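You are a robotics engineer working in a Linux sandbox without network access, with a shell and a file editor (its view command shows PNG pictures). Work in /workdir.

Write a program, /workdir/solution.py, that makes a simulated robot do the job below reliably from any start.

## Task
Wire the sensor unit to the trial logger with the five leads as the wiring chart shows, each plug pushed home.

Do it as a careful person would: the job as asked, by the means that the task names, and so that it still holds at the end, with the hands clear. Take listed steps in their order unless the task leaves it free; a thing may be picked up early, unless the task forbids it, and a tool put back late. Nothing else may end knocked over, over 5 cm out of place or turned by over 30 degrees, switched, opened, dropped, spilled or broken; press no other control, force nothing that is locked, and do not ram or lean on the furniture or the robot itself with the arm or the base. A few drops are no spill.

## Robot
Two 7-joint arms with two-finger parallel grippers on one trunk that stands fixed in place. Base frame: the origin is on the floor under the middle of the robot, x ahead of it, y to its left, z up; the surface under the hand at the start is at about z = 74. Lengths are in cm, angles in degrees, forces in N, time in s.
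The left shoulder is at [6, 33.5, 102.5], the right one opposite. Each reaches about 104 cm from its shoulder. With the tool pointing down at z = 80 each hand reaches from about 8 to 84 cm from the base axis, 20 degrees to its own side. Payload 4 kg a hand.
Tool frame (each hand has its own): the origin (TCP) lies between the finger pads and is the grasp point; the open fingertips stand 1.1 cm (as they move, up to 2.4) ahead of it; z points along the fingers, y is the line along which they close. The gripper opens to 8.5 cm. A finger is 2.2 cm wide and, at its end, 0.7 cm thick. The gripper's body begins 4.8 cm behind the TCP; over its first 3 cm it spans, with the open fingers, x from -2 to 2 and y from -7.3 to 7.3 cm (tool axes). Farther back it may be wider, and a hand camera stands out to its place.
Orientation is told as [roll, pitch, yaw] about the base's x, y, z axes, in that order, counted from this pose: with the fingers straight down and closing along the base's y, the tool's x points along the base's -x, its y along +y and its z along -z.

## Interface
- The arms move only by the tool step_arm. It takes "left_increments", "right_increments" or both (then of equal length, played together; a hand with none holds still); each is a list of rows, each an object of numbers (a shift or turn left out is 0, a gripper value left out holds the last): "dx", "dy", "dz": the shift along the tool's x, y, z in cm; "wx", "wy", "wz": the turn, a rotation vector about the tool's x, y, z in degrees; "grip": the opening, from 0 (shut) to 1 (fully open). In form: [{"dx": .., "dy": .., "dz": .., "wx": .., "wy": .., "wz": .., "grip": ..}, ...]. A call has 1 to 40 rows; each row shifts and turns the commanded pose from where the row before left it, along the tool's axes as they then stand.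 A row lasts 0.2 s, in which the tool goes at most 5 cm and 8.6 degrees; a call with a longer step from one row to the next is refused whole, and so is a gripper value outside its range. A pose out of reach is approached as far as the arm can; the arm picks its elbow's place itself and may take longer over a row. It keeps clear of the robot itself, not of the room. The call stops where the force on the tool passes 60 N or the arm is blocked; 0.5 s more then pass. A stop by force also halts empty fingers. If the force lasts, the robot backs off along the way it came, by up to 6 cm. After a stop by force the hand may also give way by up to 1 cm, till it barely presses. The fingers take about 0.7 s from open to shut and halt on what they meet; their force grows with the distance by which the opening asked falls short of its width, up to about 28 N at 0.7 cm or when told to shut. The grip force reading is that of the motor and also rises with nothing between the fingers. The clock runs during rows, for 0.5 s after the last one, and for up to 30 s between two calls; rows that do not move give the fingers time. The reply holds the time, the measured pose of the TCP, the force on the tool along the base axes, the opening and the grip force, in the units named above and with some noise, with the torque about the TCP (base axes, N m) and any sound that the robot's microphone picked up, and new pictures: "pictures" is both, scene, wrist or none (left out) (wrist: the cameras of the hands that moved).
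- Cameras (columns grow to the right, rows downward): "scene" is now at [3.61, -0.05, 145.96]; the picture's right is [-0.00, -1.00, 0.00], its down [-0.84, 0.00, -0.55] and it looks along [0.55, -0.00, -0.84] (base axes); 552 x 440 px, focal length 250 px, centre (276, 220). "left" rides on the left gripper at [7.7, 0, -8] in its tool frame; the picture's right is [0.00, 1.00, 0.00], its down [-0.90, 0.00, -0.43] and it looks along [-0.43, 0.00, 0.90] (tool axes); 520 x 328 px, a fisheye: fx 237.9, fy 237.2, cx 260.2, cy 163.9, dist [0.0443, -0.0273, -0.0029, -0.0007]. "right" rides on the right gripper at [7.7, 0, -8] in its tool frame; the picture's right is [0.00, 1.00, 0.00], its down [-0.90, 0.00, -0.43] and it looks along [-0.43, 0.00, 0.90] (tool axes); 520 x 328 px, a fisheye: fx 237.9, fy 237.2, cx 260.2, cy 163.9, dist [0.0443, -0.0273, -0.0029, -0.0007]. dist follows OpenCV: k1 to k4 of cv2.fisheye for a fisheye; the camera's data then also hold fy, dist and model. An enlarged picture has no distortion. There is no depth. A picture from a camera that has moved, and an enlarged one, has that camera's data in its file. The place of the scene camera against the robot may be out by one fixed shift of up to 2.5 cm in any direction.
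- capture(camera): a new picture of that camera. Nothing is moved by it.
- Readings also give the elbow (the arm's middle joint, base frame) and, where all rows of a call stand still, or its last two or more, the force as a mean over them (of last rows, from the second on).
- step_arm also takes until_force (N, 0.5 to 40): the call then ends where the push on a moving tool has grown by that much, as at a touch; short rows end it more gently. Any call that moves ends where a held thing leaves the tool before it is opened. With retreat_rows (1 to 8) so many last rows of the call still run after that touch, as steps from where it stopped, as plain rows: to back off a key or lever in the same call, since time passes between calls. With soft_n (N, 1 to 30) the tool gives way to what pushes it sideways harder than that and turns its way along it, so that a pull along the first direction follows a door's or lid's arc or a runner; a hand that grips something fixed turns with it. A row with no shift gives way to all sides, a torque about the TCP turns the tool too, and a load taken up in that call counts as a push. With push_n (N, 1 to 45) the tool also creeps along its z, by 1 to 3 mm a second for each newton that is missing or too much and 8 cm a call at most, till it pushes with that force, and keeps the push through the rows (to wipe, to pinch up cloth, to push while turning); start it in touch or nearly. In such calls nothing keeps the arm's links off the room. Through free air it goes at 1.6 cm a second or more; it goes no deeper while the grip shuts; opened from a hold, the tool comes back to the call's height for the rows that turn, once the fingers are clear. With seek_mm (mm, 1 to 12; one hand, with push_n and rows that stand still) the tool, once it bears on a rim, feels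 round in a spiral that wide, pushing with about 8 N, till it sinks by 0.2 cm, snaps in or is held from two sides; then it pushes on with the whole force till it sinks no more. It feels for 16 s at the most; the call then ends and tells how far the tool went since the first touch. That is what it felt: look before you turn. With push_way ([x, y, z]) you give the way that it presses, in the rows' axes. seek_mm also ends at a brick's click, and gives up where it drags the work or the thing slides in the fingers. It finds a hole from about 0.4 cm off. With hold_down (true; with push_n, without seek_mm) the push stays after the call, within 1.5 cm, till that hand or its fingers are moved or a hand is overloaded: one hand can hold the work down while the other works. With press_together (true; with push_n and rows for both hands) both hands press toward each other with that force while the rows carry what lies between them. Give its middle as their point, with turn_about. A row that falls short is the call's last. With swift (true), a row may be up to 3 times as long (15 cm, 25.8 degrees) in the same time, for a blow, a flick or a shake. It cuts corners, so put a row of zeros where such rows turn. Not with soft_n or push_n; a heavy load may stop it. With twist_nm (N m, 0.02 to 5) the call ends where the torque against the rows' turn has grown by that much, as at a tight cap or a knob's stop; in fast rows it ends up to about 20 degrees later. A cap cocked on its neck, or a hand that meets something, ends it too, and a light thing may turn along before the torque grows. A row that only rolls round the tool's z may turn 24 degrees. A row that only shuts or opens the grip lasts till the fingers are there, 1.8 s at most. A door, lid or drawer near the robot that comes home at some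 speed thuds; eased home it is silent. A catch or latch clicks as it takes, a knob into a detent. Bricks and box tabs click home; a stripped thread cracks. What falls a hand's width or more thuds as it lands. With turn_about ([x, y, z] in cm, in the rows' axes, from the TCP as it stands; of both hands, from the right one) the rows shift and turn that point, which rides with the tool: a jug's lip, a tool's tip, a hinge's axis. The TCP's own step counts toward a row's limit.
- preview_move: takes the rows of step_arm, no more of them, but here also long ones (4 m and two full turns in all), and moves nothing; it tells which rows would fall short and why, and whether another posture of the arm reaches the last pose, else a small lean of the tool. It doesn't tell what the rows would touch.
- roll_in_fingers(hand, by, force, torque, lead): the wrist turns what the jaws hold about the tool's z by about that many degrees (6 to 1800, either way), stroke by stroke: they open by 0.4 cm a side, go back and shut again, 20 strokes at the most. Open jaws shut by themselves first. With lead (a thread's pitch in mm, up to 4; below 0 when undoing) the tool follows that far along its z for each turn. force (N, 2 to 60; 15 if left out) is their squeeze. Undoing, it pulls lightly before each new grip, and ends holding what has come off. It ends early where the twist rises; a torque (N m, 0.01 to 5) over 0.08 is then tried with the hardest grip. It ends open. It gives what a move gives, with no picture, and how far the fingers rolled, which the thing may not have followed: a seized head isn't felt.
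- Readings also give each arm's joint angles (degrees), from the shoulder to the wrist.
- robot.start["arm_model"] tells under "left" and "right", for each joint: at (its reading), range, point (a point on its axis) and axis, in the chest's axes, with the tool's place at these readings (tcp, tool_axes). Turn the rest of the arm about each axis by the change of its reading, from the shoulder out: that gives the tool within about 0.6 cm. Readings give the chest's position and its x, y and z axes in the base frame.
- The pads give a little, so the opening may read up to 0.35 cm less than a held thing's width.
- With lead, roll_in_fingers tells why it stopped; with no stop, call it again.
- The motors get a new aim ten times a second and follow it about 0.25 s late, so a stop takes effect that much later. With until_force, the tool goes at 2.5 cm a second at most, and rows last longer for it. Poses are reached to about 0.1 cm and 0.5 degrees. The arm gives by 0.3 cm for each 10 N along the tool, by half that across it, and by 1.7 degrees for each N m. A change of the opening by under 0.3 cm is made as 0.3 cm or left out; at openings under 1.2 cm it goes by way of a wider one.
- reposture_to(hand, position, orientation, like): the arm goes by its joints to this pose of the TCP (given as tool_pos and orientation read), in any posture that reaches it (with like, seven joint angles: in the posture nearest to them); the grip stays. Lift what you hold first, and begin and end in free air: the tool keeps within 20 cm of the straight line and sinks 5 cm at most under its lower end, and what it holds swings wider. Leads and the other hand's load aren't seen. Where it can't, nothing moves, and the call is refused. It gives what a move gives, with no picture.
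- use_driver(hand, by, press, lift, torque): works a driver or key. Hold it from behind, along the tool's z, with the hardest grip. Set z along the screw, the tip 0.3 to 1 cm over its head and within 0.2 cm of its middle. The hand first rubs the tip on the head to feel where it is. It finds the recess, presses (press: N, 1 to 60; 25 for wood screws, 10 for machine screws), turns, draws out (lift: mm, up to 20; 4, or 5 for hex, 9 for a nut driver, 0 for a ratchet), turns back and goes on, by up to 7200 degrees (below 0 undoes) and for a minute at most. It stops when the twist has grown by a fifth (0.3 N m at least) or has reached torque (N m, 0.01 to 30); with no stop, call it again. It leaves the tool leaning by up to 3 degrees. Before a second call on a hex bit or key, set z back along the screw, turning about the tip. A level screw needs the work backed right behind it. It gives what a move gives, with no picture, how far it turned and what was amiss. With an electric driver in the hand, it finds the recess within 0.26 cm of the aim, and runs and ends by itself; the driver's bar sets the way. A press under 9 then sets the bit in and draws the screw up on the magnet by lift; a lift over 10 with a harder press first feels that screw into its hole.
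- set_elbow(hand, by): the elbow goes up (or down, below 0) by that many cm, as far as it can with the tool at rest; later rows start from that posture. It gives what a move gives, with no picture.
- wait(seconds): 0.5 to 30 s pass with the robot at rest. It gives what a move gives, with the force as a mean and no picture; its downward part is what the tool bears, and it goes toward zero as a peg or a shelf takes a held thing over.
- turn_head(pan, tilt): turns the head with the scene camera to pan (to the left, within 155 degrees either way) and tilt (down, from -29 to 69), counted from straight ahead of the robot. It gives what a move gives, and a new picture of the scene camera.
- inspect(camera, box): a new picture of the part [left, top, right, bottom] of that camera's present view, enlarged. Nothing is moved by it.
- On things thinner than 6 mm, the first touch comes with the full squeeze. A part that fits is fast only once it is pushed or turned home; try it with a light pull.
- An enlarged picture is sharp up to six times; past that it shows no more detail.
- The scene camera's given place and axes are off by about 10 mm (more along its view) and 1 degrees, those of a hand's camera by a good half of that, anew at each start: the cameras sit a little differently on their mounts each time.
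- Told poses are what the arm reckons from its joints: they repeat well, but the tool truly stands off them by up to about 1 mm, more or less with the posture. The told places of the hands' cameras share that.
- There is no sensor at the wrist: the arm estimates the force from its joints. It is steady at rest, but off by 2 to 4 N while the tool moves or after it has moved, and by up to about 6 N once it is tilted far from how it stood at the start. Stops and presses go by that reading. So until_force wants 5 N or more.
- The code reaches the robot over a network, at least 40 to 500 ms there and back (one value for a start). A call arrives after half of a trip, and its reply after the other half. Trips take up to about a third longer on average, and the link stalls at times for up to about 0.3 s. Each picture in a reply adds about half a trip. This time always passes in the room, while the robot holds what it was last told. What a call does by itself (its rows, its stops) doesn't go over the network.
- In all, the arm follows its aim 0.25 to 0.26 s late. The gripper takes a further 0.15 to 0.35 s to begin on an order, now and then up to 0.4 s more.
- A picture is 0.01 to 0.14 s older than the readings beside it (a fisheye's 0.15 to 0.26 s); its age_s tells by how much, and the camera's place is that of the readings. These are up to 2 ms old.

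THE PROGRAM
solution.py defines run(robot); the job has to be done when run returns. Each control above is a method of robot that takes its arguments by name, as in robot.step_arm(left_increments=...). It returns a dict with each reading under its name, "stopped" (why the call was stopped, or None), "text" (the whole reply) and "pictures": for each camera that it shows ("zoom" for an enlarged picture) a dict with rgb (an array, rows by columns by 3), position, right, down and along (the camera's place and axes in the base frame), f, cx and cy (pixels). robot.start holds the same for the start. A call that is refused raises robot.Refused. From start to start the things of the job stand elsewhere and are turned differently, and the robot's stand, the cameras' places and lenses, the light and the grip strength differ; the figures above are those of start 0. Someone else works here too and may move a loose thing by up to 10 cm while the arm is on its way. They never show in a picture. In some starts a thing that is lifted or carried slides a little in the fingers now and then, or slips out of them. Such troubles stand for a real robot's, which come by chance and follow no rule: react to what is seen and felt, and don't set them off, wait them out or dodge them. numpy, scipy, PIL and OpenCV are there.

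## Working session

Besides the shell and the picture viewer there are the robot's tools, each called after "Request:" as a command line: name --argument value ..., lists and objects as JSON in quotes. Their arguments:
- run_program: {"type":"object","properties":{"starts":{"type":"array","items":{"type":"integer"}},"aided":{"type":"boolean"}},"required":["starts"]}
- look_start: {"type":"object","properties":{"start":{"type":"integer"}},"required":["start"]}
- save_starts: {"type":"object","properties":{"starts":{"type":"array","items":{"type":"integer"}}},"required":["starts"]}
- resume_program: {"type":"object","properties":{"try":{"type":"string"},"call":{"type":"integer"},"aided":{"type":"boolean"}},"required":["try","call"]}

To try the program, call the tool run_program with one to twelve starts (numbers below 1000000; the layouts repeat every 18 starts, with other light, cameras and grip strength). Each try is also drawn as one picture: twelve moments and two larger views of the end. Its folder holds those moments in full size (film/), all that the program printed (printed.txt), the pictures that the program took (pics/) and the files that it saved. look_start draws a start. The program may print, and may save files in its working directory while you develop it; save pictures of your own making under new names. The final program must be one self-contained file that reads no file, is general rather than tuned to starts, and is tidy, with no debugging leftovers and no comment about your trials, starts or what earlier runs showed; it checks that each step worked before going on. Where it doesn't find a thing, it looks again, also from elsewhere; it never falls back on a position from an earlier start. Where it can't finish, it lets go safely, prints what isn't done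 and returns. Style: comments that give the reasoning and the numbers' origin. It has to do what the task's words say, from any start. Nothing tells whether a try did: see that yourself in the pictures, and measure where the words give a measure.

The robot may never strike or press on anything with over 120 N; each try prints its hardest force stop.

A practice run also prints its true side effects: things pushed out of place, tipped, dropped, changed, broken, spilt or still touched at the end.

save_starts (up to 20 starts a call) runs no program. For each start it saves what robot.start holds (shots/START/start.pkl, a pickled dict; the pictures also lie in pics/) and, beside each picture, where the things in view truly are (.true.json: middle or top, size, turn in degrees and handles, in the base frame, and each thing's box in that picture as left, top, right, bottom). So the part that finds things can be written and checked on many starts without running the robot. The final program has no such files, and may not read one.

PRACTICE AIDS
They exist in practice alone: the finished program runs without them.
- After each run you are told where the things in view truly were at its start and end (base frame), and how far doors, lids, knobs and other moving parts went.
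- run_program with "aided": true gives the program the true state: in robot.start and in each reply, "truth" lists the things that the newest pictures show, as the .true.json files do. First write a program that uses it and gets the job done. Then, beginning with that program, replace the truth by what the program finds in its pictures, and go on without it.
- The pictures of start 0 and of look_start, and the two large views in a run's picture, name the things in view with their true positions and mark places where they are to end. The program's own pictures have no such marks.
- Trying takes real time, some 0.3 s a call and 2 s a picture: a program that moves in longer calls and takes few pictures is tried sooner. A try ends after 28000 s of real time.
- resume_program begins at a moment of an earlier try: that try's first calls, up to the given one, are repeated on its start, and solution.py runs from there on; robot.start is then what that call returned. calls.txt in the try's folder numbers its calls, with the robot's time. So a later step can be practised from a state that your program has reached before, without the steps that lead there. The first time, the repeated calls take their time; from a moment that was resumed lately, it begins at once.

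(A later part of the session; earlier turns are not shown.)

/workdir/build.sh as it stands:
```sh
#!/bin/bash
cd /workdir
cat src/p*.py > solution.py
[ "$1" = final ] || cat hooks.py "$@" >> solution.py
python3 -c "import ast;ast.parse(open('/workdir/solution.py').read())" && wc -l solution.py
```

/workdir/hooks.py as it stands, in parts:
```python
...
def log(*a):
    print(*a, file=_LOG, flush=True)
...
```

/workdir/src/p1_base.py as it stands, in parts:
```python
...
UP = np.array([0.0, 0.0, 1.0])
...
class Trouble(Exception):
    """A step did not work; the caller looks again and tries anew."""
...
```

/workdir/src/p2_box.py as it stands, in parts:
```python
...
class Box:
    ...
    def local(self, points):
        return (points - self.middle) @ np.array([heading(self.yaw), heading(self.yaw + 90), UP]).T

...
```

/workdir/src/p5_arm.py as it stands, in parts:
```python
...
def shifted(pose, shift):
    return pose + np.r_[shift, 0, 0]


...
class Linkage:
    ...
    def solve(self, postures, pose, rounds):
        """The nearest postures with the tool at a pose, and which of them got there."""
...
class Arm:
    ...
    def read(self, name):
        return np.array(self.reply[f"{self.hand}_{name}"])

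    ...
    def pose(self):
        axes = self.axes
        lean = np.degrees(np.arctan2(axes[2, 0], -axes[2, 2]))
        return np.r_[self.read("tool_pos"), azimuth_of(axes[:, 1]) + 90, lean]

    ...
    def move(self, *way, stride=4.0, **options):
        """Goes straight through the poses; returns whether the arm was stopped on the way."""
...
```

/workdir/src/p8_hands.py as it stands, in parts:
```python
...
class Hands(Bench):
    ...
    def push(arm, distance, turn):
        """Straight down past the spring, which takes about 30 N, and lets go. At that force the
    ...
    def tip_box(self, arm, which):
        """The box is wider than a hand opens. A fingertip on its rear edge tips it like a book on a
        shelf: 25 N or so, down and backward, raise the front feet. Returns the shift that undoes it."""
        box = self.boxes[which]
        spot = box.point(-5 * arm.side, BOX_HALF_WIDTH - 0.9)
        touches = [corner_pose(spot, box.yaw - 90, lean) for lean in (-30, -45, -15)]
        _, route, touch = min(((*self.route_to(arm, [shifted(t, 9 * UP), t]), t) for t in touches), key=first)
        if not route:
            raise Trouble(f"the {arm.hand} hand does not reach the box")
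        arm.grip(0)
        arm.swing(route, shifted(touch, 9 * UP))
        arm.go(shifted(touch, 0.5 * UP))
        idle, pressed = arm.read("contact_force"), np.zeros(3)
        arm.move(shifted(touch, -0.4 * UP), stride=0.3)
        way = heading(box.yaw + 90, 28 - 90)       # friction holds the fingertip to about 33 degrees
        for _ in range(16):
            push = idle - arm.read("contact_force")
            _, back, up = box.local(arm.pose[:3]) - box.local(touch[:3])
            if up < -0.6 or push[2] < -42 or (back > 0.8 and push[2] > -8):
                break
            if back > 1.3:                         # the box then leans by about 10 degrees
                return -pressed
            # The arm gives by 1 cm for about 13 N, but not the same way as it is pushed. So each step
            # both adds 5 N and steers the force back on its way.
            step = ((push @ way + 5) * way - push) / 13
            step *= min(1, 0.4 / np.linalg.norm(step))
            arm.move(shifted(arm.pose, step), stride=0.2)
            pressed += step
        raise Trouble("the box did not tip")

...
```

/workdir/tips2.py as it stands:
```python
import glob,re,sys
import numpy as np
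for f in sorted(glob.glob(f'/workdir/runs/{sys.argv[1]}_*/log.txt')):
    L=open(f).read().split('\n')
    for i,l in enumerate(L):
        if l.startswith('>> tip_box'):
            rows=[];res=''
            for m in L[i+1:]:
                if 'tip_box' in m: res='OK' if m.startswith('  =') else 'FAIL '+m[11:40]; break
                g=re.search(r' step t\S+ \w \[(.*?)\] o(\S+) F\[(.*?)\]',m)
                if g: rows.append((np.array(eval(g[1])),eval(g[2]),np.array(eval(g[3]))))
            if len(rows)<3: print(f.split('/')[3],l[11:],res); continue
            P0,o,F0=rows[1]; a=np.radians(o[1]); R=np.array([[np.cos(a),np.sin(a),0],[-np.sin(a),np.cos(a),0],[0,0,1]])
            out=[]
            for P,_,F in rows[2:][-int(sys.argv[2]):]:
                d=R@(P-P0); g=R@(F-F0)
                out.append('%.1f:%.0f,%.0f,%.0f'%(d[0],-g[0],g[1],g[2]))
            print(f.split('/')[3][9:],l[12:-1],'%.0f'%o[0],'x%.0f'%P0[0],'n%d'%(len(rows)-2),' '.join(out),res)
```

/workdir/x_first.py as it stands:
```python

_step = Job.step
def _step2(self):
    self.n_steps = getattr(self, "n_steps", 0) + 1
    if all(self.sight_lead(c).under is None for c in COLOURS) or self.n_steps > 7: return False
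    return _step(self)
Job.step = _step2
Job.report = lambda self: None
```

```bash
cd /workdir && python3 tips2.py 055 7 | cut -c1-190
```

```text
385530 right 0 -30 x69 n7 -0.0:-2,1,4 0.2:4,-1,10 0.3:6,-2,12 0.5:9,-3,16 0.6:9,0,17 0.9:8,-2,19 1.8:-6,-3,6 FAIL the box did not tip
385530 left 0 -15 x70 n6 -0.0:-1,-0,4 0.1:3,1,8 0.3:7,0,13 0.5:9,1,17 0.7:11,0,22 1.2:-10,-2,-4 FAIL the box did not tip
385530 right 0 -30 x69 n7 0.1:2,-0,4 0.2:4,-1,7 0.3:5,-1,11 0.5:7,-3,14 0.6:7,-1,16 0.8:10,-1,19 1.8:-6,-4,3 FAIL the box did not tip
385530 left 0 -15 x70 n7 -0.1:1,-0,5 0.0:5,1,10 0.2:8,1,15 0.4:9,1,19 0.7:10,1,21 1.0:10,0,26 1.3:-0,-1,-1 FAIL the box did not tip
385530 right 0 -30 x69 n10 0.4:10,-2,14 0.4:11,-1,19 0.4:14,-3,23 0.4:15,-2,26 0.7:13,-1,27 1.1:10,2,32 1.7:5,4,28 OK
385530 left 0 -15 x70 n5 -0.0:1,1,5 0.1:5,1,9 0.3:7,1,15 0.5:9,1,19 1.0:-4,0,-0 FAIL the box did not tip
385530 left 0 -15 x70 n4 -0.0:-1,-1,4 0.1:5,0,8 0.3:6,0,12 0.7:-3,-0,1 FAIL the box did not tip
500001 left 1 -30 x63 n7 0.1:1,-0,5 0.1:5,1,9 0.3:6,1,13 0.5:8,1,16 0.6:8,1,19 0.9:8,1,23 2.0:-4,1,2 FAIL the box did not tip
500001 right 1 -15 x64 n6 0.1:-1,-0,6 0.2:4,-0,9 0.4:7,-0,14 0.7:8,-0,19 0.9:10,-0,24 1.4:-0,1,-0 FAIL the box did not tip
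500001 left 1 -30 x63 n7 0.2:-2,-1,5 0.3:3,3,8 0.4:6,1,11 0.5:7,1,14 0.7:7,1,16 1.0:9,1,20 1.8:-3,0,1 FAIL the box did not tip
500001 right 1 -15 x64 n6 0.1:-2,-0,5 0.2:4,-0,8 0.4:6,-1,14 0.6:8,-1,19 1.0:10,-1,24 1.4:-2,-1,1 FAIL the box did not tip
500001 left 1 -30 x63 n8 0.1:5,1,8 0.1:7,2,13 0.1:9,1,16 0.2:10,2,22 0.4:12,1,24 0.6:12,0,27 1.8:-3,3,1 FAIL the box did not tip
500001 right 1 -15 x64 n6 0.1:-2,-0,6 0.3:5,-0,10 0.4:7,-1,16 0.7:10,-0,20 0.9:11,-1,24 1.3:1,0,-1 FAIL the box did not tip
500001 left 1 -15 x63 n7 0.2:-0,3,4 0.2:3,2,7 0.3:4,1,10 0.5:6,0,14 0.7:8,2,18 0.9:8,1,20 1.7:-2,2,-5 FAIL the box did not tip
500010 right 0 -30 x69 n9 0.1:6,-1,11 0.3:8,-1,15 0.4:10,-2,18 0.5:12,-1,22 0.6:14,-3,26 0.8:13,1,27 1.4:9,1,27 OK
500010 left 0 -15 x70 n7 0.0:2,0,6 0.2:4,1,10 0.4:7,1,15 0.7:9,1,20 0.8:12,1,25 1.2:11,-0,26 1.8:8,-1,26 OK
500010 right 0 -30 x69 n7 -0.0:0,1,5 0.2:3,-1,8 0.4:6,-1,12 0.5:7,-1,15 0.8:9,-1,18 0.9:10,-1,21 1.8:-4,-1,8 FAIL the box did not tip
500010 left 0 -15 x70 n7 0.0:2,-2,8 0.1:6,1,11 0.3:10,1,17 0.3:12,1,22 0.5:15,0,27 0.9:13,1,29 1.5:8,0,29 OK
500010 right 0 -30 x69 n9 0.2:6,-1,10 0.4:8,-1,14 0.5:10,-1,18 0.5:13,-3,22 0.7:13,-1,25 1.0:11,1,26 1.7:5,3,24 OK
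500012 left 0 -15 x67 n7 0.0:-0,-0,4 0.1:7,1,11 0.2:7,1,14 0.3:11,1,20 0.5:13,1,24 0.8:14,1,28 1.3:9,-1,30 OK
500012 right 1 -15 x67 n6 -0.1:-1,-2,6 0.0:4,-1,7 0.2:6,-0,14 0.4:8,-2,17 0.7:10,-3,23 1.1:-5,-1,0 FAIL the box did not tip
500012 left 1 -15 x67 n9 0.1:7,1,12 0.3:9,1,16 0.4:11,1,20 0.5:14,2,25 0.7:13,-0,27 1.2:9,-1,28 1.8:5,-1,26 OK
501009 left 1 -30 x63 n10 0.2:9,2,16 0.3:12,3,20 0.3:14,3,24 0.3:14,1,27 0.3:17,1,32 1.0:9,-1,32 1.7:7,-2,29 OK
501009 right 1 -15 x64 n7 0.2:2,-2,4 0.2:6,-1,11 0.4:8,-1,16 0.5:12,-1,20 0.6:15,-2,25 0.9:12,-0,30 1.6:7,1,30 OK
501009 right 1 -15 x64 n7 -0.0:0,1,5 0.1:4,-0,11 0.4:7,0,16 0.6:11,-0,21 0.7:14,-1,25 1.1:11,-1,29 1.8:5,-1,26 OK
501009 left 1 -30 x63 n9 0.1:5,1,13 0.2:7,1,15 0.4:9,2,20 0.5:11,3,22 0.8:12,1,25 1.2:11,-0,26 1.7:6,-3,25 OK
501018 right 0 -30 x69 n9 0.1:4,-1,9 0.3:7,-1,14 0.5:10,-1,16 0.5:11,-1,19 0.7:11,-2,24 1.1:8,1,25 1.8:4,1,25 OK
501018 left 0 -15 x70 n6 0.0:3,-0,5 0.1:7,-0,12 0.2:8,1,16 0.5:10,1,20 0.7:13,0,26 1.2:-2,1,3 FAIL the box did not tip
501018 left 0 -15 x70 n7 0.0:1,-0,6 0.2:6,1,12 0.3:8,1,14 0.4:12,0,20 0.5:13,2,25 0.8:12,0,28 1.3:7,-1,28 OK
501020 left 0 -15 x67 n7 0.1:3,1,6 0.2:7,1,12 0.3:10,1,17 0.4:12,1,22 0.5:14,1,26 1.0:12,-0,28 1.7:6,-1,28 OK
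501020 right 1 -15 x67 n8 0.1:6,-2,10 0.2:9,-1,13 0.2:10,-1,19 0.2:14,-1,25 0.4:16,-2,30 0.9:12,0,33 1.7:5,3,30 OK
502017 left 1 -30 x63 n10 0.4:8,2,14 0.4:10,1,18 0.4:13,2,23 0.5:15,1,26 0.5:18,2,31 1.1:11,-2,30 1.9:5,-2,28 OK
502017 right 1 -15 x64 n7 0.1:1,-1,5 0.2:7,-0,10 0.2:10,-1,17 0.3:12,0,22 0.4:15,-1,29 0.9:12,1,31 1.6:6,1,29 OK
502017 right 1 -15 x64 n7 -0.1:1,-1,5 -0.1:6,-0,9 0.0:9,-1,16 0.1:13,-1,22 0.1:16,-1,28 0.5:13,-0,32 1.2:6,1,30 OK
502026 right 0 -30 x69 n9 0.4:7,-2,12 0.4:10,-3,15 0.4:10,-2,18 0.6:9,-1,22 0.7:11,-2,23 1.2:10,-1,26 1.7:7,2,26 OK
502026 left 0 -15 x70 n7 0.1:1,-1,5 0.2:5,1,9 0.3:8,1,14 0.5:10,2,19 0.6:13,1,24 0.9:10,0,25 1.6:7,0,24 OK
502028 left 0 -15 x67 n7 0.0:2,-2,6 0.1:6,0,12 0.3:8,1,17 0.5:9,0,21 0.8:12,1,26 1.3:9,2,28 1.9:5,2,24 OK
502028 right 1 -15 x67 n7 0.0:2,-0,6 0.1:6,-0,11 0.3:8,-1,14 0.4:10,-1,19 0.4:14,-1,24 0.7:14,-2,30 1.3:9,0,28 OK
502028 left 1 -15 x67 n9 0.3:9,2,16 0.3:11,2,19 0.4:13,2,23 0.4:15,0,28 0.6:16,2,32 1.3:9,-0,31 1.9:3,-2,29 OK
503034 right 0 -30 x69 n6 0.1:-1,-0,4 0.3:4,-1,7 0.5:5,-2,11 0.7:7,-1,14 0.8:9,0,16 1.7:-6,-2,2 FAIL the box did not tip
503034 left 0 -15 x70 n6 -0.1:-1,2,5 0.1:4,1,8 0.3:6,3,14 0.4:7,1,15 0.7:10,1,20 1.2:-5,2,3 FAIL the box did not tip
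503034 right 0 -30 x69 n7 0.1:1,-1,4 0.2:5,-2,8 0.4:6,-2,12 0.5:8,-2,15 0.6:10,-1,18 0.8:11,-0,22 1.8:-6,-2,6 FAIL the box did not tip
503034 left 0 -15 x70 n6 -0.1:-0,0,8 0.2:4,1,10 0.3:7,1,14 0.6:9,0,16 0.7:12,1,23 1.1:-3,2,1 FAIL the box did not tip
503034 right 0 -30 x69 n7 0.1:1,-1,4 0.2:4,-2,7 0.3:6,-1,10 0.5:7,-0,15 0.5:10,-2,19 0.8:12,-3,21 1.7:-6,-1,5 FAIL the box did not tip
503034 left 0 -15 x70 n7 -0.0:2,-1,7 0.1:7,1,13 0.2:9,0,16 0.4:12,1,22 0.5:14,-0,25 1.1:10,1,30 1.5:6,1,27 OK
503034 right 0 -30 x69 n5 0.1:0,1,4 0.4:3,-0,6 0.5:4,-1,10 0.7:5,0,13 1.4:-3,1,4 FAIL the box did not tip
504006 right 0 -30 x69 n9 0.1:7,-1,12 0.3:8,-2,16 0.4:10,-1,18 0.5:11,-1,21 0.7:12,-2,26 1.1:10,1,27 1.7:4,2,25 OK
504006 left 0 -15 x70 n6 -0.1:2,1,6 -0.0:5,1,11 0.2:7,0,15 0.4:9,0,19 0.7:11,1,22 1.1:-3,1,1 FAIL the box did not tip
504006 left 0 -15 x70 n7 -0.0:2,-0,6 0.1:6,1,11 0.3:8,1,14 0.4:10,-0,19 0.7:12,1,23 1.1:8,-1,26 1.6:5,-2,24 OK
```

```bash
cd /workdir && cat > tips3.py <<'E'
import glob,re,sys
import numpy as np
def heading(a,e=0):
    a,e=np.radians([a,e]); return np.array([np.cos(a)*np.cos(e),np.sin(a)*np.cos(e),np.sin(e)])
from collections import defaultdict
D=defaultdict(list)
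for run in ('053','054','055'):
  for f in sorted(glob.glob(f'/workdir/runs/{run}_*/log.txt')):
    L=open(f).read().split('\n')
    for i,l in enumerate(L):
        if l.startswith('>> tip_box'):
            rows=[]
            for m in L[i+1:]:
                if 'tip_box' in m: break
                g=re.search(r' step t\S+ \w \[(.*?)\] o(\S+) F\[(.*?)\]',m)
                if g: rows.append((np.array(eval(g[1])),eval(g[2]),np.array(eval(g[3]))))
            if len(rows)<5: continue
            P0,o,F0=rows[1]
            if abs(o[1])>8: continue
            a=np.radians(o[1]); R=np.array([[np.cos(a),np.sin(a),0],[-np.sin(a),np.cos(a),0],[0,0,1]])
            cmd=np.zeros(3); Pc=rows[2][0]
            for k in range(2,len(rows)):
                P,_,F=rows[k]; push=R@(F0-F); d=R@(P-Pc)
                if push[2]>-3 and k>3: break
                if k>2: D[l[12:-1],round(o[0]/15)*15].append((cmd-d,push-p0))
                else: p0=push
                if run=='053': s=0.4*heading(0,-68)
                elif run=='054': s=0.4*(heading(0,-90) if np.degrees(np.arctan2(np.hypot(*push[:2]),-push[2]))>25 else heading(0,-68))
                else:
                    w=heading(0,-62); s=((push@w+5)*w-push)/13; s*=min(1,0.4/np.linalg.norm(s))
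                cmd=cmd+s
np.set_printoptions(precision=2,suppress=True)
for k,v in D.items():
    X=np.array([a for a,b in v]); Y=np.array([b for a,b in v])
    K=np.linalg.lstsq(np.c_[X,np.ones(len(X))],Y,rcond=None)[0][:3].T
    C=np.linalg.lstsq(np.c_[Y,np.ones(len(X))],X,rcond=None)[0][:3].T
    print(k,len(v)); print(K, np.std(Y-X@K.T,0))
    for ang in (22,25,28):
        F=32*np.array([np.tan(np.radians(ang)),0,-1]); print(ang,C@F, np.linalg.solve(K,F))
E
python3 tips3.py
```

```text
('right 0', -30) 239
[[17.05  5.8  -4.66]
 [ 7.92 13.89 -3.91]
 [-6.39 -5.07 10.95]] [1.31 1.11 1.02]
22 [ 0.19 -0.94 -3.22] [ 0.22 -1.05 -3.28]
25 [ 0.32 -1.01 -3.18] [ 0.38 -1.12 -3.22]
28 [ 0.46 -1.08 -3.14] [ 0.54 -1.2  -3.16]
('left 0', -15) 194
[[17.84  0.44 -5.84]
 [-2.89  7.68  1.9 ]
 [-6.89  4.23 14.26]] [1.1  0.94 1.07]
22 [-0.1   0.27 -2.36] [-0.09  0.57 -2.46]
25 [ 0.02  0.28 -2.31] [ 0.03  0.61 -2.41]
28 [ 0.15  0.3  -2.25] [ 0.17  0.65 -2.35]
('left 1', -30) 96
[[14.78 -5.57 -4.15]
 [-6.15 15.83  4.48]
 [-6.12  6.1  12.03]] [1.06 0.96 0.72]
22 [ 0.4   0.96 -2.94] [ 0.42  1.   -2.95]
25 [ 0.54  1.01 -2.9 ] [ 0.59  1.05 -2.89]
28 [ 0.68  1.06 -2.86] [ 0.77  1.1  -2.83]
('right 1', -15) 112
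[[17.03  1.   -5.33]
 [ 2.4   9.55 -2.06]
 [-7.   -3.04 15.05]] [1.2  1.   1.64]
22 [ 0.07 -0.28 -1.99] [ 0.11 -0.5  -2.18]
25 [ 0.2  -0.3  -1.93] [ 0.24 -0.52 -2.12]
28 [ 0.33 -0.31 -1.86] [ 0.39 -0.54 -2.06]
('left 1', -15) 46
[[17.33 -6.   -5.4 ]
 [-5.6  12.57  3.47]
 [-7.25  3.83 12.2 ]] [1.24 0.72 1.  ]
22 [ 0.08  0.8  -2.82] [ 0.17  0.84 -2.79]
25 [ 0.21  0.84 -2.75] [ 0.33  0.89 -2.71]
28 [ 0.35  0.89 -2.68] [ 0.49  0.94 -2.63]
```

```bash
cd /workdir && python3 - <<'E'
import re
s=open('src/p8_hands.py').read()
a=s.index('        way = heading(box.yaw + 90, 28 - 90)')
b=s.index('        raise Trouble("the box did not tip")')
s=s[:a]+'''        sideways, backward = heading(box.yaw), heading(box.yaw + 90)
        for _ in range(20):
            force = arm.read("contact_force") - idle
            _, back, up = box.local(arm.pose[:3]) - box.local(touch[:3])
            if up < -0.6 or (back > 0.8 and force[2] < 8):     # it has slipped off
                break
            if back > 1.3:                         # the box then leans by about 10 degrees
                return -pressed
            # Friction gives only half the load, so the load comes first and none of the friction is
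            # spent sideways, where a stretched arm would press. The arm gives by 1 cm for 14 N.
            step = (-min(6, 31 - force[2]) * UP + force @ sideways * sideways) / 14 + 0.25 * (force[2] > 25) * backward
            arm.move(shifted(arm.pose, step), stride=0.2)
            pressed += step
'''+s[b:]
s=s.replace("shelf: 25 N or so, down and backward,","shelf: about 30 N down and 14 N backward")
open('src/p8_hands.py','w').write(s)
E
sed -n '/def tip_box/,/did not tip/p' src/p8_hands.py; ./build.sh x_first.py
```

```text
    def tip_box(self, arm, which):
        """The box is wider than a hand opens. A fingertip on its rear edge tips it like a book on a
        shelf: about 30 N down and 14 N backward raise the front feet. Returns the shift that undoes it."""
        box = self.boxes[which]
        spot = box.point(-5 * arm.side, BOX_HALF_WIDTH - 0.9)
        touches = [corner_pose(spot, box.yaw - 90, lean) for lean in (-30, -45, -15)]
        _, route, touch = min(((*self.route_to(arm, [shifted(t, 9 * UP), t]), t) for t in touches), key=first)
        if not route:
            raise Trouble(f"the {arm.hand} hand does not reach the box")
        arm.grip(0)
        arm.swing(route, shifted(touch, 9 * UP))
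        arm.go(shifted(touch, 0.5 * UP))
        idle, pressed = arm.read("contact_force"), np.zeros(3)
        arm.move(shifted(touch, -0.4 * UP), stride=0.3)
        sideways, backward = heading(box.yaw), heading(box.yaw + 90)
        for _ in range(20):
            force = arm.read("contact_force") - idle
            _, back, up = box.local(arm.pose[:3]) - box.local(touch[:3])
            if up < -0.6 or (back > 0.8 and force[2] < 8):     # it has slipped off
                break
            if back > 1.3:                         # the box then leans by about 10 degrees
                return -pressed
            # Friction gives only half the load, so the load comes first and none of the friction is
            # spent sideways, where a stretched arm would press. The arm gives by 1 cm for 14 N.
            step = (-min(6, 31 - force[2]) * UP + force @ sideways * sideways) / 14 + 0.25 * (force[2] > 25) * backward
            arm.move(shifted(arm.pose, step), stride=0.2)
            pressed += step
        raise Trouble("the box did not tip")
2071 solution.py
```

Request:
run_program --starts '[385530,500010,501018,502026,500012,501020,500001,501009,502017,502028,503034,504006]'

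```text
start 385530: the program ran to its end; ended at 285 s after 151 calls; force stops 0; side effects: none; picture: runs/056_start385530/film.png
truly, at the start (base frame, cm): red lead middle [44.9, -5.0, 74.3]; red plug middle [45.5, 19.7, 74.7], turned 0.0 degrees; red plug middle [43.1, -29.7, 74.7], turned 178.0 degrees; blue lead middle [56.0, -2.2, 74.3]; blue plug middle [55.2, 22.7, 74.7], turned -179.0 degrees; blue plug middle [56.9, -27.0, 74.7], turned 2.0 degrees; yellow lead middle [36.8, 6.1, 74.3]; yellow plug middle [37.2, 30.9, 74.7], turned 179.0 degrees; yellow plug middle [36.5, -18.8, 74.7], turned 0.0 degrees; green lead middle [61.6, 15.5, 74.3]; green plug middle [65.0, 40.2, 74.7], turned 169.0 degrees; green plug middle [58.1, -9.1, 74.7], turned -6.0 degrees; white lead middle [45.3, 6.3, 74.3]; white plug middle [41.3, 30.8, 74.7], turned -173.0 degrees; white plug middle [48.3, -18.4, 74.7], turned 1.0 degrees; trial logger middle [67.2, -6.8, 76.4], turned -89.0 degrees
truly, at the end (base frame, cm): red lead middle [44.9, -5.0, 74.3]; red plug middle [45.5, 19.7, 74.7], turned 0.0 degrees; red plug middle [43.1, -29.7, 74.7], turned 178.0 degrees; blue lead middle [55.9, -2.1, 74.3]; blue plug middle [54.9, 22.7, 74.7], turned 1.0 degrees; blue plug middle [56.7, -27.0, 74.7], turned -179.0 degrees; yellow lead middle [36.8, 6.1, 74.3]; yellow plug middle [37.2, 30.9, 74.7], turned 179.0 degrees; yellow plug middle [36.5, -18.8, 74.7], turned 0.0 degrees; green lead middle [51.8, 18.6, 74.9]; green plug middle [60.4, 41.6, 74.7], turned -17.0 degrees; green plug middle [38.3, -2.1, 74.7], turned 143.0 degrees; white lead middle [45.3, 6.3, 74.3]; white plug middle [41.3, 30.8, 74.7], turned -173.0 degrees; white plug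 middle [48.3, -18.4, 74.7], turned 1.0 degrees
Setback: the box did not tip.

start 500010: the program ran to its end; ended at 236 s after 116 calls; force stops 0; side effects: none; picture: runs/056_start500010/film.png
truly, at the start (base frame, cm): red lead middle [44.9, -5.0, 74.3]; red plug middle [45.5, 19.7, 74.7], turned 0.0 degrees; red plug middle [43.1, -29.7, 74.7], turned 178.0 degrees; blue lead middle [56.0, -2.2, 74.3]; blue plug middle [55.2, 22.7, 74.7], turned -179.0 degrees; blue plug middle [56.9, -27.1, 74.7], turned 2.0 degrees; yellow lead middle [36.8, 6.0, 74.3]; yellow plug middle [37.2, 30.9, 74.7], turned 179.0 degrees; yellow plug middle [36.5, -18.9, 74.7], turned 0.0 degrees; green lead middle [61.6, 15.5, 74.3]; green plug middle [65.0, 40.2, 74.7], turned 169.0 degrees; green plug middle [58.1, -9.2, 74.7], turned -6.0 degrees; white lead middle [45.3, 6.2, 74.3]; white plug middle [41.3, 30.8, 74.7], turned -173.0 degrees; white plug middle [48.3, -18.5, 74.7], turned 1.0 degrees; trial logger middle [67.2, -6.9, 76.4], turned -89.0 degrees
truly, at the end (base frame, cm): red lead middle [44.9, -5.0, 74.3]; red plug middle [45.5, 19.7, 74.7], turned 0.0 degrees; red plug middle [43.1, -29.7, 74.7], turned 178.0 degrees; blue lead middle [56.0, -2.2, 74.3]; blue plug middle [55.2, 22.7, 74.7], turned -179.0 degrees; blue plug middle [56.9, -27.1, 74.7], turned 2.0 degrees; yellow lead middle [36.8, 6.0, 74.3]; yellow plug middle [37.2, 30.9, 74.7], turned 179.0 degrees; yellow plug middle [36.5, -18.9, 74.7], turned 0.0 degrees; green lead middle [56.1, 15.5, 74.4]; green plug middle [56.0, 39.9, 74.7], turned -173.0 degrees; green plug middle [51.6, -8.8, 74.7], turned -8.0 degrees; white lead middle [45.3, 6.2, 74.3];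 white plug middle [41.3, 30.8, 74.7], turned -173.0 degrees; white plug middle [48.3, -18.5, 74.7], turned 1.0 degrees

start 501018: the program ran to its end; ended at 164 s after 84 calls; force stops 0; side effects: none; picture: runs/056_start501018/film.png
truly, at the start (base frame, cm): red lead middle [44.9, -5.0, 74.3]; red plug middle [45.5, 19.7, 74.7], turned 0.0 degrees; red plug middle [43.1, -29.7, 74.7], turned 178.0 degrees; blue lead middle [56.0, -2.2, 74.3]; blue plug middle [55.2, 22.7, 74.7], turned -179.0 degrees; blue plug middle [56.9, -27.0, 74.7], turned 2.0 degrees; yellow lead middle [36.8, 6.1, 74.3]; yellow plug middle [37.2, 30.9, 74.7], turned 179.0 degrees; yellow plug middle [36.5, -18.8, 74.7], turned 0.0 degrees; green lead middle [61.6, 15.5, 74.3]; green plug middle [65.0, 40.2, 74.7], turned 169.0 degrees; green plug middle [58.1, -9.1, 74.7], turned -6.0 degrees; white lead middle [45.3, 6.3, 74.3]; white plug middle [41.3, 30.8, 74.7], turned -173.0 degrees; white plug middle [48.3, -18.4, 74.7], turned 1.0 degrees; trial logger middle [67.2, -6.8, 76.4], turned -89.0 degrees
truly, at the end (base frame, cm): red lead middle [44.9, -5.0, 74.3]; red plug middle [45.5, 19.7, 74.7], turned 0.0 degrees; red plug middle [43.1, -29.7, 74.7], turned 178.0 degrees; blue lead middle [56.0, -2.2, 74.3]; blue plug middle [55.2, 22.7, 74.7], turned -179.0 degrees; blue plug middle [56.9, -27.0, 74.7], turned 2.0 degrees; yellow lead middle [36.8, 6.1, 74.3]; yellow plug middle [37.2, 30.9, 74.7], turned 179.0 degrees; yellow plug middle [36.5, -18.8, 74.7], turned 0.0 degrees; green lead middle [58.2, 16.3, 74.3]; green plug middle [55.9, 41.0, 74.7], turned 29.0 degrees; green plug middle [58.3, -8.6, 74.7], turned -1.0 degrees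; white lead middle [45.3, 6.3, 74.3]; white plug middle [41.3, 30.8, 74.7], turned -173.0 degrees; white plug middle [48.3, -18.4, 74.7], turned 1.0 degrees

start 502026: the program ran to its end; ended at 227 s after 117 calls; force stops 0; side effects: none; picture: runs/056_start502026/film.png
truly, at the start (base frame, cm): red lead middle [44.9, -5.0, 74.3]; red plug middle [45.5, 19.7, 74.7], turned 0.0 degrees; red plug middle [43.1, -29.7, 74.7], turned 178.0 degrees; blue lead middle [56.0, -2.2, 74.3]; blue plug middle [55.2, 22.7, 74.7], turned -179.0 degrees; blue plug middle [56.9, -27.0, 74.7], turned 2.0 degrees; yellow lead middle [36.8, 6.1, 74.3]; yellow plug middle [37.2, 30.9, 74.7], turned 179.0 degrees; yellow plug middle [36.5, -18.8, 74.7], turned 0.0 degrees; green lead middle [61.6, 15.5, 74.3]; green plug middle [65.0, 40.2, 74.7], turned 169.0 degrees; green plug middle [58.1, -9.1, 74.7], turned -6.0 degrees; white lead middle [45.3, 6.3, 74.3]; white plug middle [41.3, 30.8, 74.7], turned -173.0 degrees; white plug middle [48.3, -18.4, 74.7], turned 1.0 degrees; sensor unit middle [65.1, 18.2, 76.5], turned -90.0 degrees
truly, at the end (base frame, cm): red lead middle [44.9, -5.0, 74.3]; red plug middle [45.5, 19.7, 74.7], turned 0.0 degrees; red plug middle [43.1, -29.7, 74.7], turned 178.0 degrees; blue lead middle [56.0, -2.2, 74.3]; blue plug middle [55.2, 22.7, 74.7], turned -179.0 degrees; blue plug middle [56.9, -27.0, 74.7], turned 2.0 degrees; yellow lead middle [36.8, 6.1, 74.3]; yellow plug middle [37.2, 30.9, 74.7], turned 179.0 degrees; yellow plug middle [36.5, -18.8, 74.7], turned 0.0 degrees; green lead middle [56.0, 15.5, 74.4]; green plug middle [56.0, 39.9, 74.7], turned -175.0 degrees; green plug middle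 [51.4, -8.8, 74.7], turned -9.0 degrees; white lead middle [45.3, 6.3, 74.3]; white plug middle [41.3, 30.8, 74.7], turned -173.0 degrees; white plug middle [48.3, -18.4, 74.7], turned 1.0 degrees

start 500012: the program ran to its end; ended at 263 s after 145 calls; force stops 0; side effects: none; picture: runs/056_start500012/film.png
truly, at the start (base frame, cm): red lead middle [46.1, -6.6, 74.3]; red plug middle [42.3, 18.0, 74.7], turned 1.0 degrees; red plug middle [49.2, -31.4, 74.7], turned -173.0 degrees; blue lead middle [58.1, -1.5, 74.2]; blue plug middle [54.6, 23.2, 74.7], turned -172.0 degrees; blue plug middle [61.8, -26.1, 75.0], turned 53.0 degrees; yellow lead middle [31.9, 2.7, 74.3]; yellow plug middle [31.2, 27.6, 74.7], turned -179.0 degrees; yellow plug middle [32.7, -22.2, 74.7], turned 2.0 degrees; green lead middle [50.3, 14.2, 74.3]; green plug middle [48.3, 39.0, 74.7], turned -176.0 degrees; green plug middle [52.4, -10.6, 74.7], turned 5.0 degrees; white lead middle [43.5, 13.9, 74.3]; white plug middle [43.5, 38.8, 74.7], turned 180.0 degrees; white plug middle [43.5, -10.9, 74.7], turned 0.0 degrees; trial logger middle [62.7, -9.5, 76.5], turned -92.0 degrees
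truly, at the end (base frame, cm): red lead middle [46.2, -6.6, 74.3]; red plug middle [43.2, 18.1, 74.7], turned -4.0 degrees; red plug middle [49.3, -31.4, 74.7], turned -176.0 degrees; blue lead middle [51.1, -4.6, 74.5]; blue plug middle [40.6, 17.3, 74.8], turned 18.0 degrees; blue plug middle [56.7, -28.5, 74.7], turned -161.0 degrees; yellow lead middle [31.9, 2.7, 74.3]; yellow plug middle [31.2, 27.6, 74.7], turned -179.0 degrees; yellow plug middle [32.7, -22.2, 74.7], turned 2.0 degrees; green lead middle [50.3, 14.2, 74.3]; green plug middle [48.2, 39.0, 74.7], turned 159.0 degrees; green plug middle [52.3, -10.7, 74.7], turned 180.0 degrees; white lead middle [43.5, 13.9, 74.3]; white plug middle [43.4, 38.8, 74.7], turned 163.0 degrees; white plug middle [43.4, -11.0, 74.7], turned 7.0 degrees

start 501020: the program ran to its end; ended at 294 s after 146 calls; force stops 0; side effects: none; picture: runs/056_start501020/film.png
truly, at the start (base frame, cm): red lead middle [46.1, -6.6, 74.3]; red plug middle [42.3, 18.0, 74.7], turned 1.0 degrees; red plug middle [49.2, -31.4, 74.7], turned -173.0 degrees; blue lead middle [58.1, -1.5, 74.2]; blue plug middle [54.6, 23.2, 74.7], turned -172.0 degrees; blue plug middle [61.8, -26.1, 75.0], turned 53.0 degrees; yellow lead middle [31.9, 2.7, 74.3]; yellow plug middle [31.2, 27.6, 74.7], turned -179.0 degrees; yellow plug middle [32.7, -22.2, 74.7], turned 2.0 degrees; green lead middle [50.3, 14.2, 74.3]; green plug middle [48.3, 39.0, 74.7], turned -176.0 degrees; green plug middle [52.4, -10.6, 74.7], turned 5.0 degrees; white lead middle [43.5, 13.9, 74.3]; white plug middle [43.5, 38.8, 74.7], turned 180.0 degrees; white plug middle [43.5, -10.9, 74.7], turned 0.0 degrees; sensor unit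 middle [62.7, 16.4, 76.4], turned -89.0 degrees
truly, at the end (base frame, cm): red lead middle [46.1, -6.6, 74.3]; red plug middle [42.3, 18.0, 74.7], turned 1.0 degrees; red plug middle [49.2, -31.4, 74.7], turned -173.0 degrees; blue lead middle [48.4, -6.0, 74.6]; blue plug middle [36.6, 15.4, 74.7], turned 29.0 degrees; blue plug middle [53.8, -29.7, 74.7], turned -168.0 degrees; yellow lead middle [31.9, 2.7, 74.3]; yellow plug middle [31.2, 27.6, 74.7], turned -179.0 degrees; yellow plug middle [32.7, -22.2, 74.7], turned 2.0 degrees; green lead middle [50.0, 14.1, 74.3]; green plug middle [48.1, 39.0, 74.7], turned 6.0 degrees; green plug middle [50.3, -10.8, 74.7], turned -180.0 degrees; white lead middle [43.5, 13.9, 74.3]; white plug middle [43.4, 38.8, 74.7], turned 166.0 degrees; white plug middle [43.4, -11.0, 74.7], turned 11.0 degrees

start 500001: the program ran to its end; ended at 258 s after 117 calls; force stops 0; side effects: none; picture: runs/056_start500001/film.png
truly, at the start (base frame, cm): red lead middle [43.4, -16.3, 74.3]; red plug middle [42.8, 8.5, 74.7], turned -179.0 degrees; red plug middle [44.0, -41.2, 74.7], turned 2.0 degrees; blue lead middle [59.0, -14.7, 74.3]; blue plug middle [53.8, 9.7, 74.7], turned 13.0 degrees; blue plug middle [63.9, -39.1, 74.7], turned -170.0 degrees; yellow lead middle [29.9, -5.7, 74.3]; yellow plug middle [30.3, 19.2, 74.7], turned 179.0 degrees; yellow plug middle [29.5, -30.6, 74.7], turned 1.0 degrees; green lead middle [39.5, -14.8, 74.3]; green plug middle [40.7, 10.1, 74.7], turned 174.0 degrees; green plug middle [39.4, -39.7, 74.7], turned 0.0 degrees; white lead middle [37.0, 0.4, 74.3]; white plug middle [37.3, 25.2, 74.7], turned 177.0 degrees; white plug middle [30.3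, -23.1, 74.8], turned 20.0 degrees; sensor unit middle [62.8, 6.9, 76.4], turned -89.0 degrees
truly, at the end (base frame, cm): red lead middle [43.4, -16.3, 74.3]; red plug middle [42.8, 8.5, 74.7], turned -179.0 degrees; red plug middle [44.0, -41.2, 74.7], turned 2.0 degrees; blue lead middle [50.8, -13.9, 74.3]; blue plug middle [48.7, 10.6, 74.7], turned 13.0 degrees; blue plug middle [47.4, -38.3, 74.7], turned 149.0 degrees; yellow lead middle [29.9, -5.7, 74.3]; yellow plug middle [30.3, 19.2, 74.7], turned 179.0 degrees; yellow plug middle [29.5, -30.6, 74.7], turned 1.0 degrees; green lead middle [39.5, -14.8, 74.3]; green plug middle [40.7, 10.1, 74.7], turned 174.0 degrees; green plug middle [39.4, -39.7, 74.7], turned 0.0 degrees; white lead middle [37.0, 0.4, 74.3]; white plug middle [37.3, 25.2, 74.7], turned 177.0 degrees; white plug middle [30.3, -23.1, 74.8], turned 20.0 degrees

start 501009: the program ran to its end; ended at 236 s after 115 calls; force stops 0; side effects: none; picture: runs/056_start501009/film.png
truly, at the start (base frame, cm): red lead middle [43.4, -16.3, 74.3]; red plug middle [42.8, 8.5, 74.7], turned -179.0 degrees; red plug middle [44.0, -41.2, 74.7], turned 2.0 degrees; blue lead middle [59.0, -14.7, 74.3]; blue plug middle [53.8, 9.7, 74.7], turned 13.0 degrees; blue plug middle [63.9, -39.1, 74.7], turned -170.0 degrees; yellow lead middle [29.9, -5.7, 74.3]; yellow plug middle [30.3, 19.2, 74.7], turned 179.0 degrees; yellow plug middle [29.5, -30.6, 74.7], turned 1.0 degrees; green lead middle [39.5, -14.8, 74.3]; green plug middle [40.7, 10.1, 74.7], turned 174.0 degrees; green plug middle [39.4, -39.7, 74.7], turned 0.0 degrees; white lead middle [37.0, 0.4, 74.3]; white plug middle [37.3, 25.2, 74.7],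 turned 177.0 degrees; white plug middle [30.3, -23.1, 74.8], turned 20.0 degrees; trial logger middle [59.3, -18.4, 76.5], turned -87.0 degrees
truly, at the end (base frame, cm): red lead middle [43.4, -16.3, 74.3]; red plug middle [42.8, 8.5, 74.7], turned -179.0 degrees; red plug middle [44.0, -41.2, 74.7], turned 2.0 degrees; blue lead middle [50.7, -13.9, 74.3]; blue plug middle [48.9, 10.6, 74.7], turned 11.0 degrees; blue plug middle [47.3, -38.4, 74.7], turned 161.0 degrees; yellow lead middle [29.9, -5.7, 74.3]; yellow plug middle [30.3, 19.2, 74.7], turned 179.0 degrees; yellow plug middle [29.5, -30.6, 74.7], turned 1.0 degrees; green lead middle [39.5, -14.8, 74.3]; green plug middle [40.7, 10.1, 74.7], turned 174.0 degrees; green plug middle [39.4, -39.7, 74.7], turned 0.0 degrees; white lead middle [37.0, 0.4, 74.3]; white plug middle [37.3, 25.2, 74.7], turned 177.0 degrees; white plug middle [30.3, -23.1, 74.8], turned 20.0 degrees

start 502017: the program ran to its end; ended at 230 s after 118 calls; force stops 0; side effects: none; picture: runs/056_start502017/film.png
truly, at the start (base frame, cm): red lead middle [43.4, -16.3, 74.3]; red plug middle [42.8, 8.5, 74.7], turned -179.0 degrees; red plug middle [44.0, -41.2, 74.7], turned 2.0 degrees; blue lead middle [59.0, -14.7, 74.3]; blue plug middle [53.8, 9.7, 74.7], turned 13.0 degrees; blue plug middle [63.9, -39.1, 74.7], turned -170.0 degrees; yellow lead middle [29.9, -5.7, 74.3]; yellow plug middle [30.3, 19.2, 74.7], turned 179.0 degrees; yellow plug middle [29.5, -30.6, 74.7], turned 1.0 degrees; green lead middle [39.5, -14.8, 74.3]; green plug middle [40.7, 10.1, 74.7], turned 174.0 degrees; green plug middle [39.4, -39.7, 74.7], turned 0.0 degrees; white lead middle [37.0,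 0.4, 74.3]; white plug middle [37.3, 25.2, 74.7], turned 177.0 degrees; white plug middle [30.3, -23.1, 74.8], turned 20.0 degrees; trial logger middle [59.3, -18.4, 76.5], turned -87.0 degrees
truly, at the end (base frame, cm): red lead middle [43.4, -16.3, 74.3]; red plug middle [42.8, 8.5, 74.7], turned -179.0 degrees; red plug middle [44.0, -41.2, 74.7], turned 2.0 degrees; blue lead middle [50.8, -14.0, 74.3]; blue plug middle [50.2, 10.5, 74.7], turned 1.0 degrees; blue plug middle [47.1, -38.5, 74.7], turned 168.0 degrees; yellow lead middle [29.9, -5.7, 74.3]; yellow plug middle [30.3, 19.2, 74.7], turned 179.0 degrees; yellow plug middle [29.5, -30.6, 74.7], turned 1.0 degrees; green lead middle [39.5, -14.8, 74.3]; green plug middle [40.7, 10.1, 74.7], turned 174.0 degrees; green plug middle [39.4, -39.7, 74.7], turned 0.0 degrees; white lead middle [37.0, 0.4, 74.3]; white plug middle [37.3, 25.2, 74.7], turned 177.0 degrees; white plug middle [30.3, -23.1, 74.8], turned 20.0 degrees

start 502028: the program ran to its end; ended at 272 s after 145 calls; force stops 0; side effects: none; picture: runs/056_start502028/film.png
truly, at the start (base frame, cm): red lead middle [46.1, -6.6, 74.3]; red plug middle [42.3, 18.0, 74.7], turned 1.0 degrees; red plug middle [49.2, -31.4, 74.7], turned -173.0 degrees; blue lead middle [58.1, -1.5, 74.2]; blue plug middle [54.6, 23.2, 74.7], turned -172.0 degrees; blue plug middle [61.8, -26.1, 75.0], turned 53.0 degrees; yellow lead middle [31.9, 2.7, 74.3]; yellow plug middle [31.2, 27.6, 74.7], turned -179.0 degrees; yellow plug middle [32.6, -22.2, 74.7], turned 2.0 degrees; green lead middle [50.3, 14.2, 74.3]; green plug middle [48.3, 39.0, 74.7], turned -176.0 degrees; green plug middle [52.4, -10.7, 74.7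], turned 5.0 degrees; white lead middle [43.5, 13.9, 74.3]; white plug middle [43.5, 38.8, 74.7], turned 180.0 degrees; white plug middle [43.5, -11.0, 74.7], turned 0.0 degrees; sensor unit middle [62.7, 16.4, 76.4], turned -89.0 degrees
truly, at the end (base frame, cm): red lead middle [46.1, -6.6, 74.3]; red plug middle [42.4, 18.0, 74.7], turned -149.0 degrees; red plug middle [49.3, -31.4, 74.7], turned 13.0 degrees; blue lead middle [45.6, -0.2, 74.5]; blue plug middle [35.7, 22.3, 74.7], turned 29.0 degrees; blue plug middle [52.5, -23.9, 74.7], turned -163.0 degrees; yellow lead middle [31.9, 2.7, 74.3]; yellow plug middle [31.2, 27.6, 74.7], turned -179.0 degrees; yellow plug middle [32.6, -22.2, 74.7], turned 2.0 degrees; green lead middle [50.3, 14.1, 74.3]; green plug middle [48.1, 39.0, 74.7], turned 6.0 degrees; green plug middle [52.3, -10.7, 74.7], turned -179.0 degrees; white lead middle [43.5, 13.9, 74.3]; white plug middle [43.4, 38.8, 74.7], turned 172.0 degrees; white plug middle [43.4, -11.0, 74.7], turned 4.0 degrees

start 503034: the program ran to its end; ended at 245 s after 115 calls; force stops 0; side effects: none; picture: runs/056_start503034/film.png
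truly, at the start (base frame, cm): red lead middle [44.9, -5.0, 74.3]; red plug middle [45.5, 19.7, 74.7], turned 0.0 degrees; red plug middle [43.1, -29.7, 74.7], turned 178.0 degrees; blue lead middle [56.0, -2.2, 74.3]; blue plug middle [55.2, 22.7, 74.7], turned -179.0 degrees; blue plug middle [56.9, -27.1, 74.7], turned 2.0 degrees; yellow lead middle [36.8, 6.0, 74.3]; yellow plug middle [37.2, 30.9, 74.7], turned 179.0 degrees; yellow plug middle [36.5, -18.9, 74.7], turned 0.0 degrees; green lead middle [61.6, 15.5, 74.3]; green plug middle [65.0, 40.2, 74.7], turned 169.0 degrees; green plug middle [58.1, -9.2, 74.7], turned -6.0 degrees; white lead middle [45.3, 6.2, 74.3]; white plug middle [41.3, 30.8, 74.7], turned -173.0 degrees; white plug middle [48.3, -18.5, 74.7], turned 1.0 degrees; sensor unit middle [65.1, 18.2, 76.5], turned -90.0 degrees
truly, at the end (base frame, cm): red lead middle [44.9, -5.0, 74.3]; red plug middle [45.5, 19.7, 74.7], turned 0.0 degrees; red plug middle [43.1, -29.7, 74.7], turned 178.0 degrees; blue lead middle [56.0, -2.2, 74.3]; blue plug middle [55.2, 22.7, 74.7], turned -179.0 degrees; blue plug middle [56.9, -27.1, 74.7], turned 2.0 degrees; yellow lead middle [36.8, 6.0, 74.3]; yellow plug middle [37.2, 30.9, 74.7], turned 179.0 degrees; yellow plug middle [36.5, -18.9, 74.7], turned 0.0 degrees; green lead middle [55.8, 15.5, 74.4]; green plug middle [56.1, 39.9, 74.7], turned -174.0 degrees; green plug middle [51.6, -8.9, 74.7], turned -5.0 degrees; white lead middle [45.3, 6.2, 74.3]; white plug middle [41.3, 30.8, 74.7], turned -173.0 degrees; white plug middle [48.3, -18.5, 74.7], turned 1.0 degrees

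start 504006: the program ran to its end; ended at 224 s after 117 calls; force stops 0; side effects: none; picture: runs/056_start504006/film.png
truly, at the start (base frame, cm): red lead middle [44.9, -5.0, 74.3]; red plug middle [45.5, 19.7, 74.7], turned 0.0 degrees; red plug middle [43.1, -29.7, 74.7], turned 178.0 degrees; blue lead middle [56.0, -2.2, 74.3]; blue plug middle [55.2, 22.7, 74.7], turned -179.0 degrees; blue plug middle [56.9, -27.1, 74.7], turned 2.0 degrees; yellow lead middle [36.8, 6.0, 74.3]; yellow plug middle [37.2, 30.9, 74.7], turned 179.0 degrees; yellow plug middle [36.5, -18.9, 74.7], turned 0.0 degrees; green lead middle [61.6, 15.5, 74.3]; green plug middle [65.0, 40.2, 74.7], turned 169.0 degrees; green plug middle [58.1, -9.2, 74.7], turned -6.0 degrees; white lead middle [45.3, 6.2, 74.3]; white plug middle [41.3, 30.8, 74.7], turned -173.0 degrees; white plug middle [48.3, -18.5, 74.7], turned 1.0 degrees; sensor unit middle [65.1, 18.2, 76.5], turned -90.0 degrees
truly, at the end (base frame, cm): red lead middle [44.9, -5.0, 74.3]; red plug middle [45.5, 19.7, 74.7], turned 0.0 degrees; red plug middle [43.1, -29.7, 74.7], turned 178.0 degrees; blue lead middle [56.0, -2.2, 74.3]; blue plug middle [55.2, 22.7, 74.7], turned -179.0 degrees; blue plug middle [56.9, -27.1, 74.7], turned 2.0 degrees; yellow lead middle [36.8, 6.0, 74.3]; yellow plug middle [37.2, 30.9, 74.7], turned 179.0 degrees; yellow plug middle [36.5, -18.9, 74.7], turned 0.0 degrees; green lead middle [54.9, 11.4, 74.4]; green plug middle [56.5, 36.1, 74.7], turned 0.0 degrees; green plug middle [51.5, -13.2, 74.7], turned 173.0 degrees; white lead middle [45.3, 6.2, 74.3]; white plug middle [41.3, 30.8, 74.7], turned -173.0 degrees; white plug middle [48.3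, -18.5, 74.7], turned 1.0 degrees
```

```bash
cd /workdir && python3 tips2.py 056 7 | cut -c1-190
```

```text
385530 right 0 -30 x69 n12 0.1:10,-1,26 0.1:14,-3,30 0.3:14,-2,30 0.5:13,-1,30 0.8:15,-2,32 1.0:13,0,30 2.2:-5,-5,9 FAIL the box did not tip
385530 left 0 -15 x70 n10 0.0:7,1,24 0.0:9,1,29 0.1:14,1,33 0.2:13,1,30 0.6:13,1,30 1.1:8,-1,29 1.5:6,0,28 OK
385530 right 0 -30 x69 n12 0.2:4,-1,23 0.2:7,-2,27 0.2:10,-2,29 0.2:15,-3,33 0.5:11,3,29 1.1:9,2,30 1.5:5,3,28 OK
500001 left 1 -30 x63 n13 0.2:8,2,31 0.2:13,4,33 0.2:13,-1,30 0.5:13,-0,29 0.8:13,-0,31 1.2:10,-2,29 1.8:3,-2,27 OK
500001 right 1 -15 x64 n10 0.1:7,0,24 0.1:9,-1,31 0.1:13,-1,32 0.3:14,-0,31 0.6:13,0,30 1.0:11,1,30 1.4:8,0,28 OK
500010 right 0 -30 x69 n12 -0.0:7,-1,25 -0.0:8,-3,29 0.0:13,-3,32 0.0:15,-1,31 0.3:15,-0,30 0.8:12,2,30 1.4:7,2,28 OK
500010 left 0 -15 x70 n10 0.0:8,1,25 0.0:9,1,30 0.0:16,1,34 0.2:17,0,31 0.5:15,-0,29 0.9:12,-1,29 1.4:9,-0,28 OK
500012 left 0 -15 x67 n9 0.0:8,1,20 0.0:10,2,26 0.1:15,1,32 0.3:14,0,29 0.6:15,-0,31 1.1:12,-1,30 1.5:9,-1,29 OK
500012 right 1 -15 x67 n9 0.0:6,-1,20 0.0:8,-0,26 0.1:12,-2,32 0.1:14,-0,30 0.5:14,-3,30 0.9:12,2,28 1.4:10,-0,31 OK
500012 left 1 -15 x68 n12 -0.1:8,2,31 -0.1:10,0,31 0.1:14,2,33 0.3:13,-1,30 0.5:14,-0,30 1.0:11,-2,28 1.7:6,-1,28 OK
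501009 left 1 -30 x63 n13 0.1:7,2,31 0.1:9,1,31 0.2:13,1,32 0.2:15,2,31 0.5:14,-0,30 0.8:15,-0,31 1.5:6,-3,27 OK
501009 right 1 -15 x64 n9 0.1:7,0,21 0.1:9,-0,27 0.1:15,-1,34 0.4:14,1,30 0.8:14,-2,32 1.1:11,-0,31 1.4:10,-2,27 OK
501018 right 0 -30 x69 n13 0.1:10,-2,28 0.1:14,-3,32 0.1:16,-1,33 0.4:16,2,33 0.7:14,1,28 1.3:8,5,28 2.0:4,5,26 OK
501020 left 0 -15 x67 n10 -0.0:8,1,24 -0.0:10,1,32 0.0:14,0,32 0.2:17,1,33 0.5:15,-0,29 1.1:11,-0,29 1.5:7,1,27 OK
501020 right 1 -15 x67 n9 0.0:7,-1,18 0.1:10,-2,25 0.0:10,-1,30 0.2:13,-1,31 0.5:10,0,28 1.0:6,0,29 1.5:3,1,28 OK
501020 left 1 -15 x67 n11 0.2:6,2,23 0.2:8,2,28 0.2:12,2,32 0.4:12,1,32 0.7:11,0,29 1.1:8,-2,28 1.6:3,-3,27 OK
502017 left 1 -30 x63 n13 0.1:8,1,30 0.1:11,1,32 0.2:15,2,32 0.2:16,1,32 0.5:16,3,31 0.6:15,-2,29 1.5:8,-3,25 OK
502017 right 1 -15 x64 n10 0.2:5,-1,24 0.2:7,0,30 0.2:11,-0,33 0.3:15,-0,32 0.6:12,0,30 0.9:11,1,29 1.4:6,1,28 OK
502026 right 0 -30 x69 n12 0.1:9,-2,26 0.1:13,-1,30 0.1:16,-2,32 0.3:15,-0,30 0.6:14,0,30 1.2:9,1,29 1.6:7,2,29 OK
502026 left 0 -15 x70 n10 0.0:8,1,23 0.0:10,1,29 0.1:15,1,32 0.2:16,-0,31 0.7:13,-1,28 1.2:8,-2,28 1.7:1,-1,28 OK
502028 left 0 -15 x67 n9 0.0:5,1,20 0.0:7,1,27 0.0:14,2,33 0.1:16,1,32 0.4:15,-0,29 0.9:11,-2,30 1.3:9,-1,30 OK
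502028 right 1 -15 x66 n10 -0.0:7,-2,26 -0.0:11,-2,31 0.1:15,-2,32 0.3:15,0,30 0.8:12,0,30 1.2:9,2,28 1.8:4,2,27 OK
502028 left 1 -15 x67 n11 -0.0:7,1,26 0.0:14,3,31 0.0:16,1,32 0.2:17,1,30 0.6:14,-1,29 1.1:9,-2,31 1.6:4,-2,28 OK
503034 right 0 -30 x69 n12 0.1:8,-2,25 0.1:9,-2,28 0.1:14,-2,32 0.2:15,-1,30 0.5:14,-2,31 0.8:13,2,29 1.4:8,4,28 OK
503034 left 0 -15 x70 n9 0.1:7,0,20 0.1:10,1,25 0.3:14,2,32 0.4:15,1,32 0.7:15,1,29 1.1:13,-0,28 1.6:9,-1,29 OK
504006 right 0 -30 x69 n12 0.0:8,-1,24 0.0:10,-3,29 0.1:12,-1,30 0.1:15,-2,32 0.5:13,0,30 1.0:9,1,30 1.5:5,4,28 OK
504006 left 0 -15 x70 n10 0.1:8,0,24 0.2:10,0,30 0.2:16,1,32 0.4:16,-1,31 0.8:14,0,30 1.2:9,-1,30 1.7:6,-1,28 OK
```

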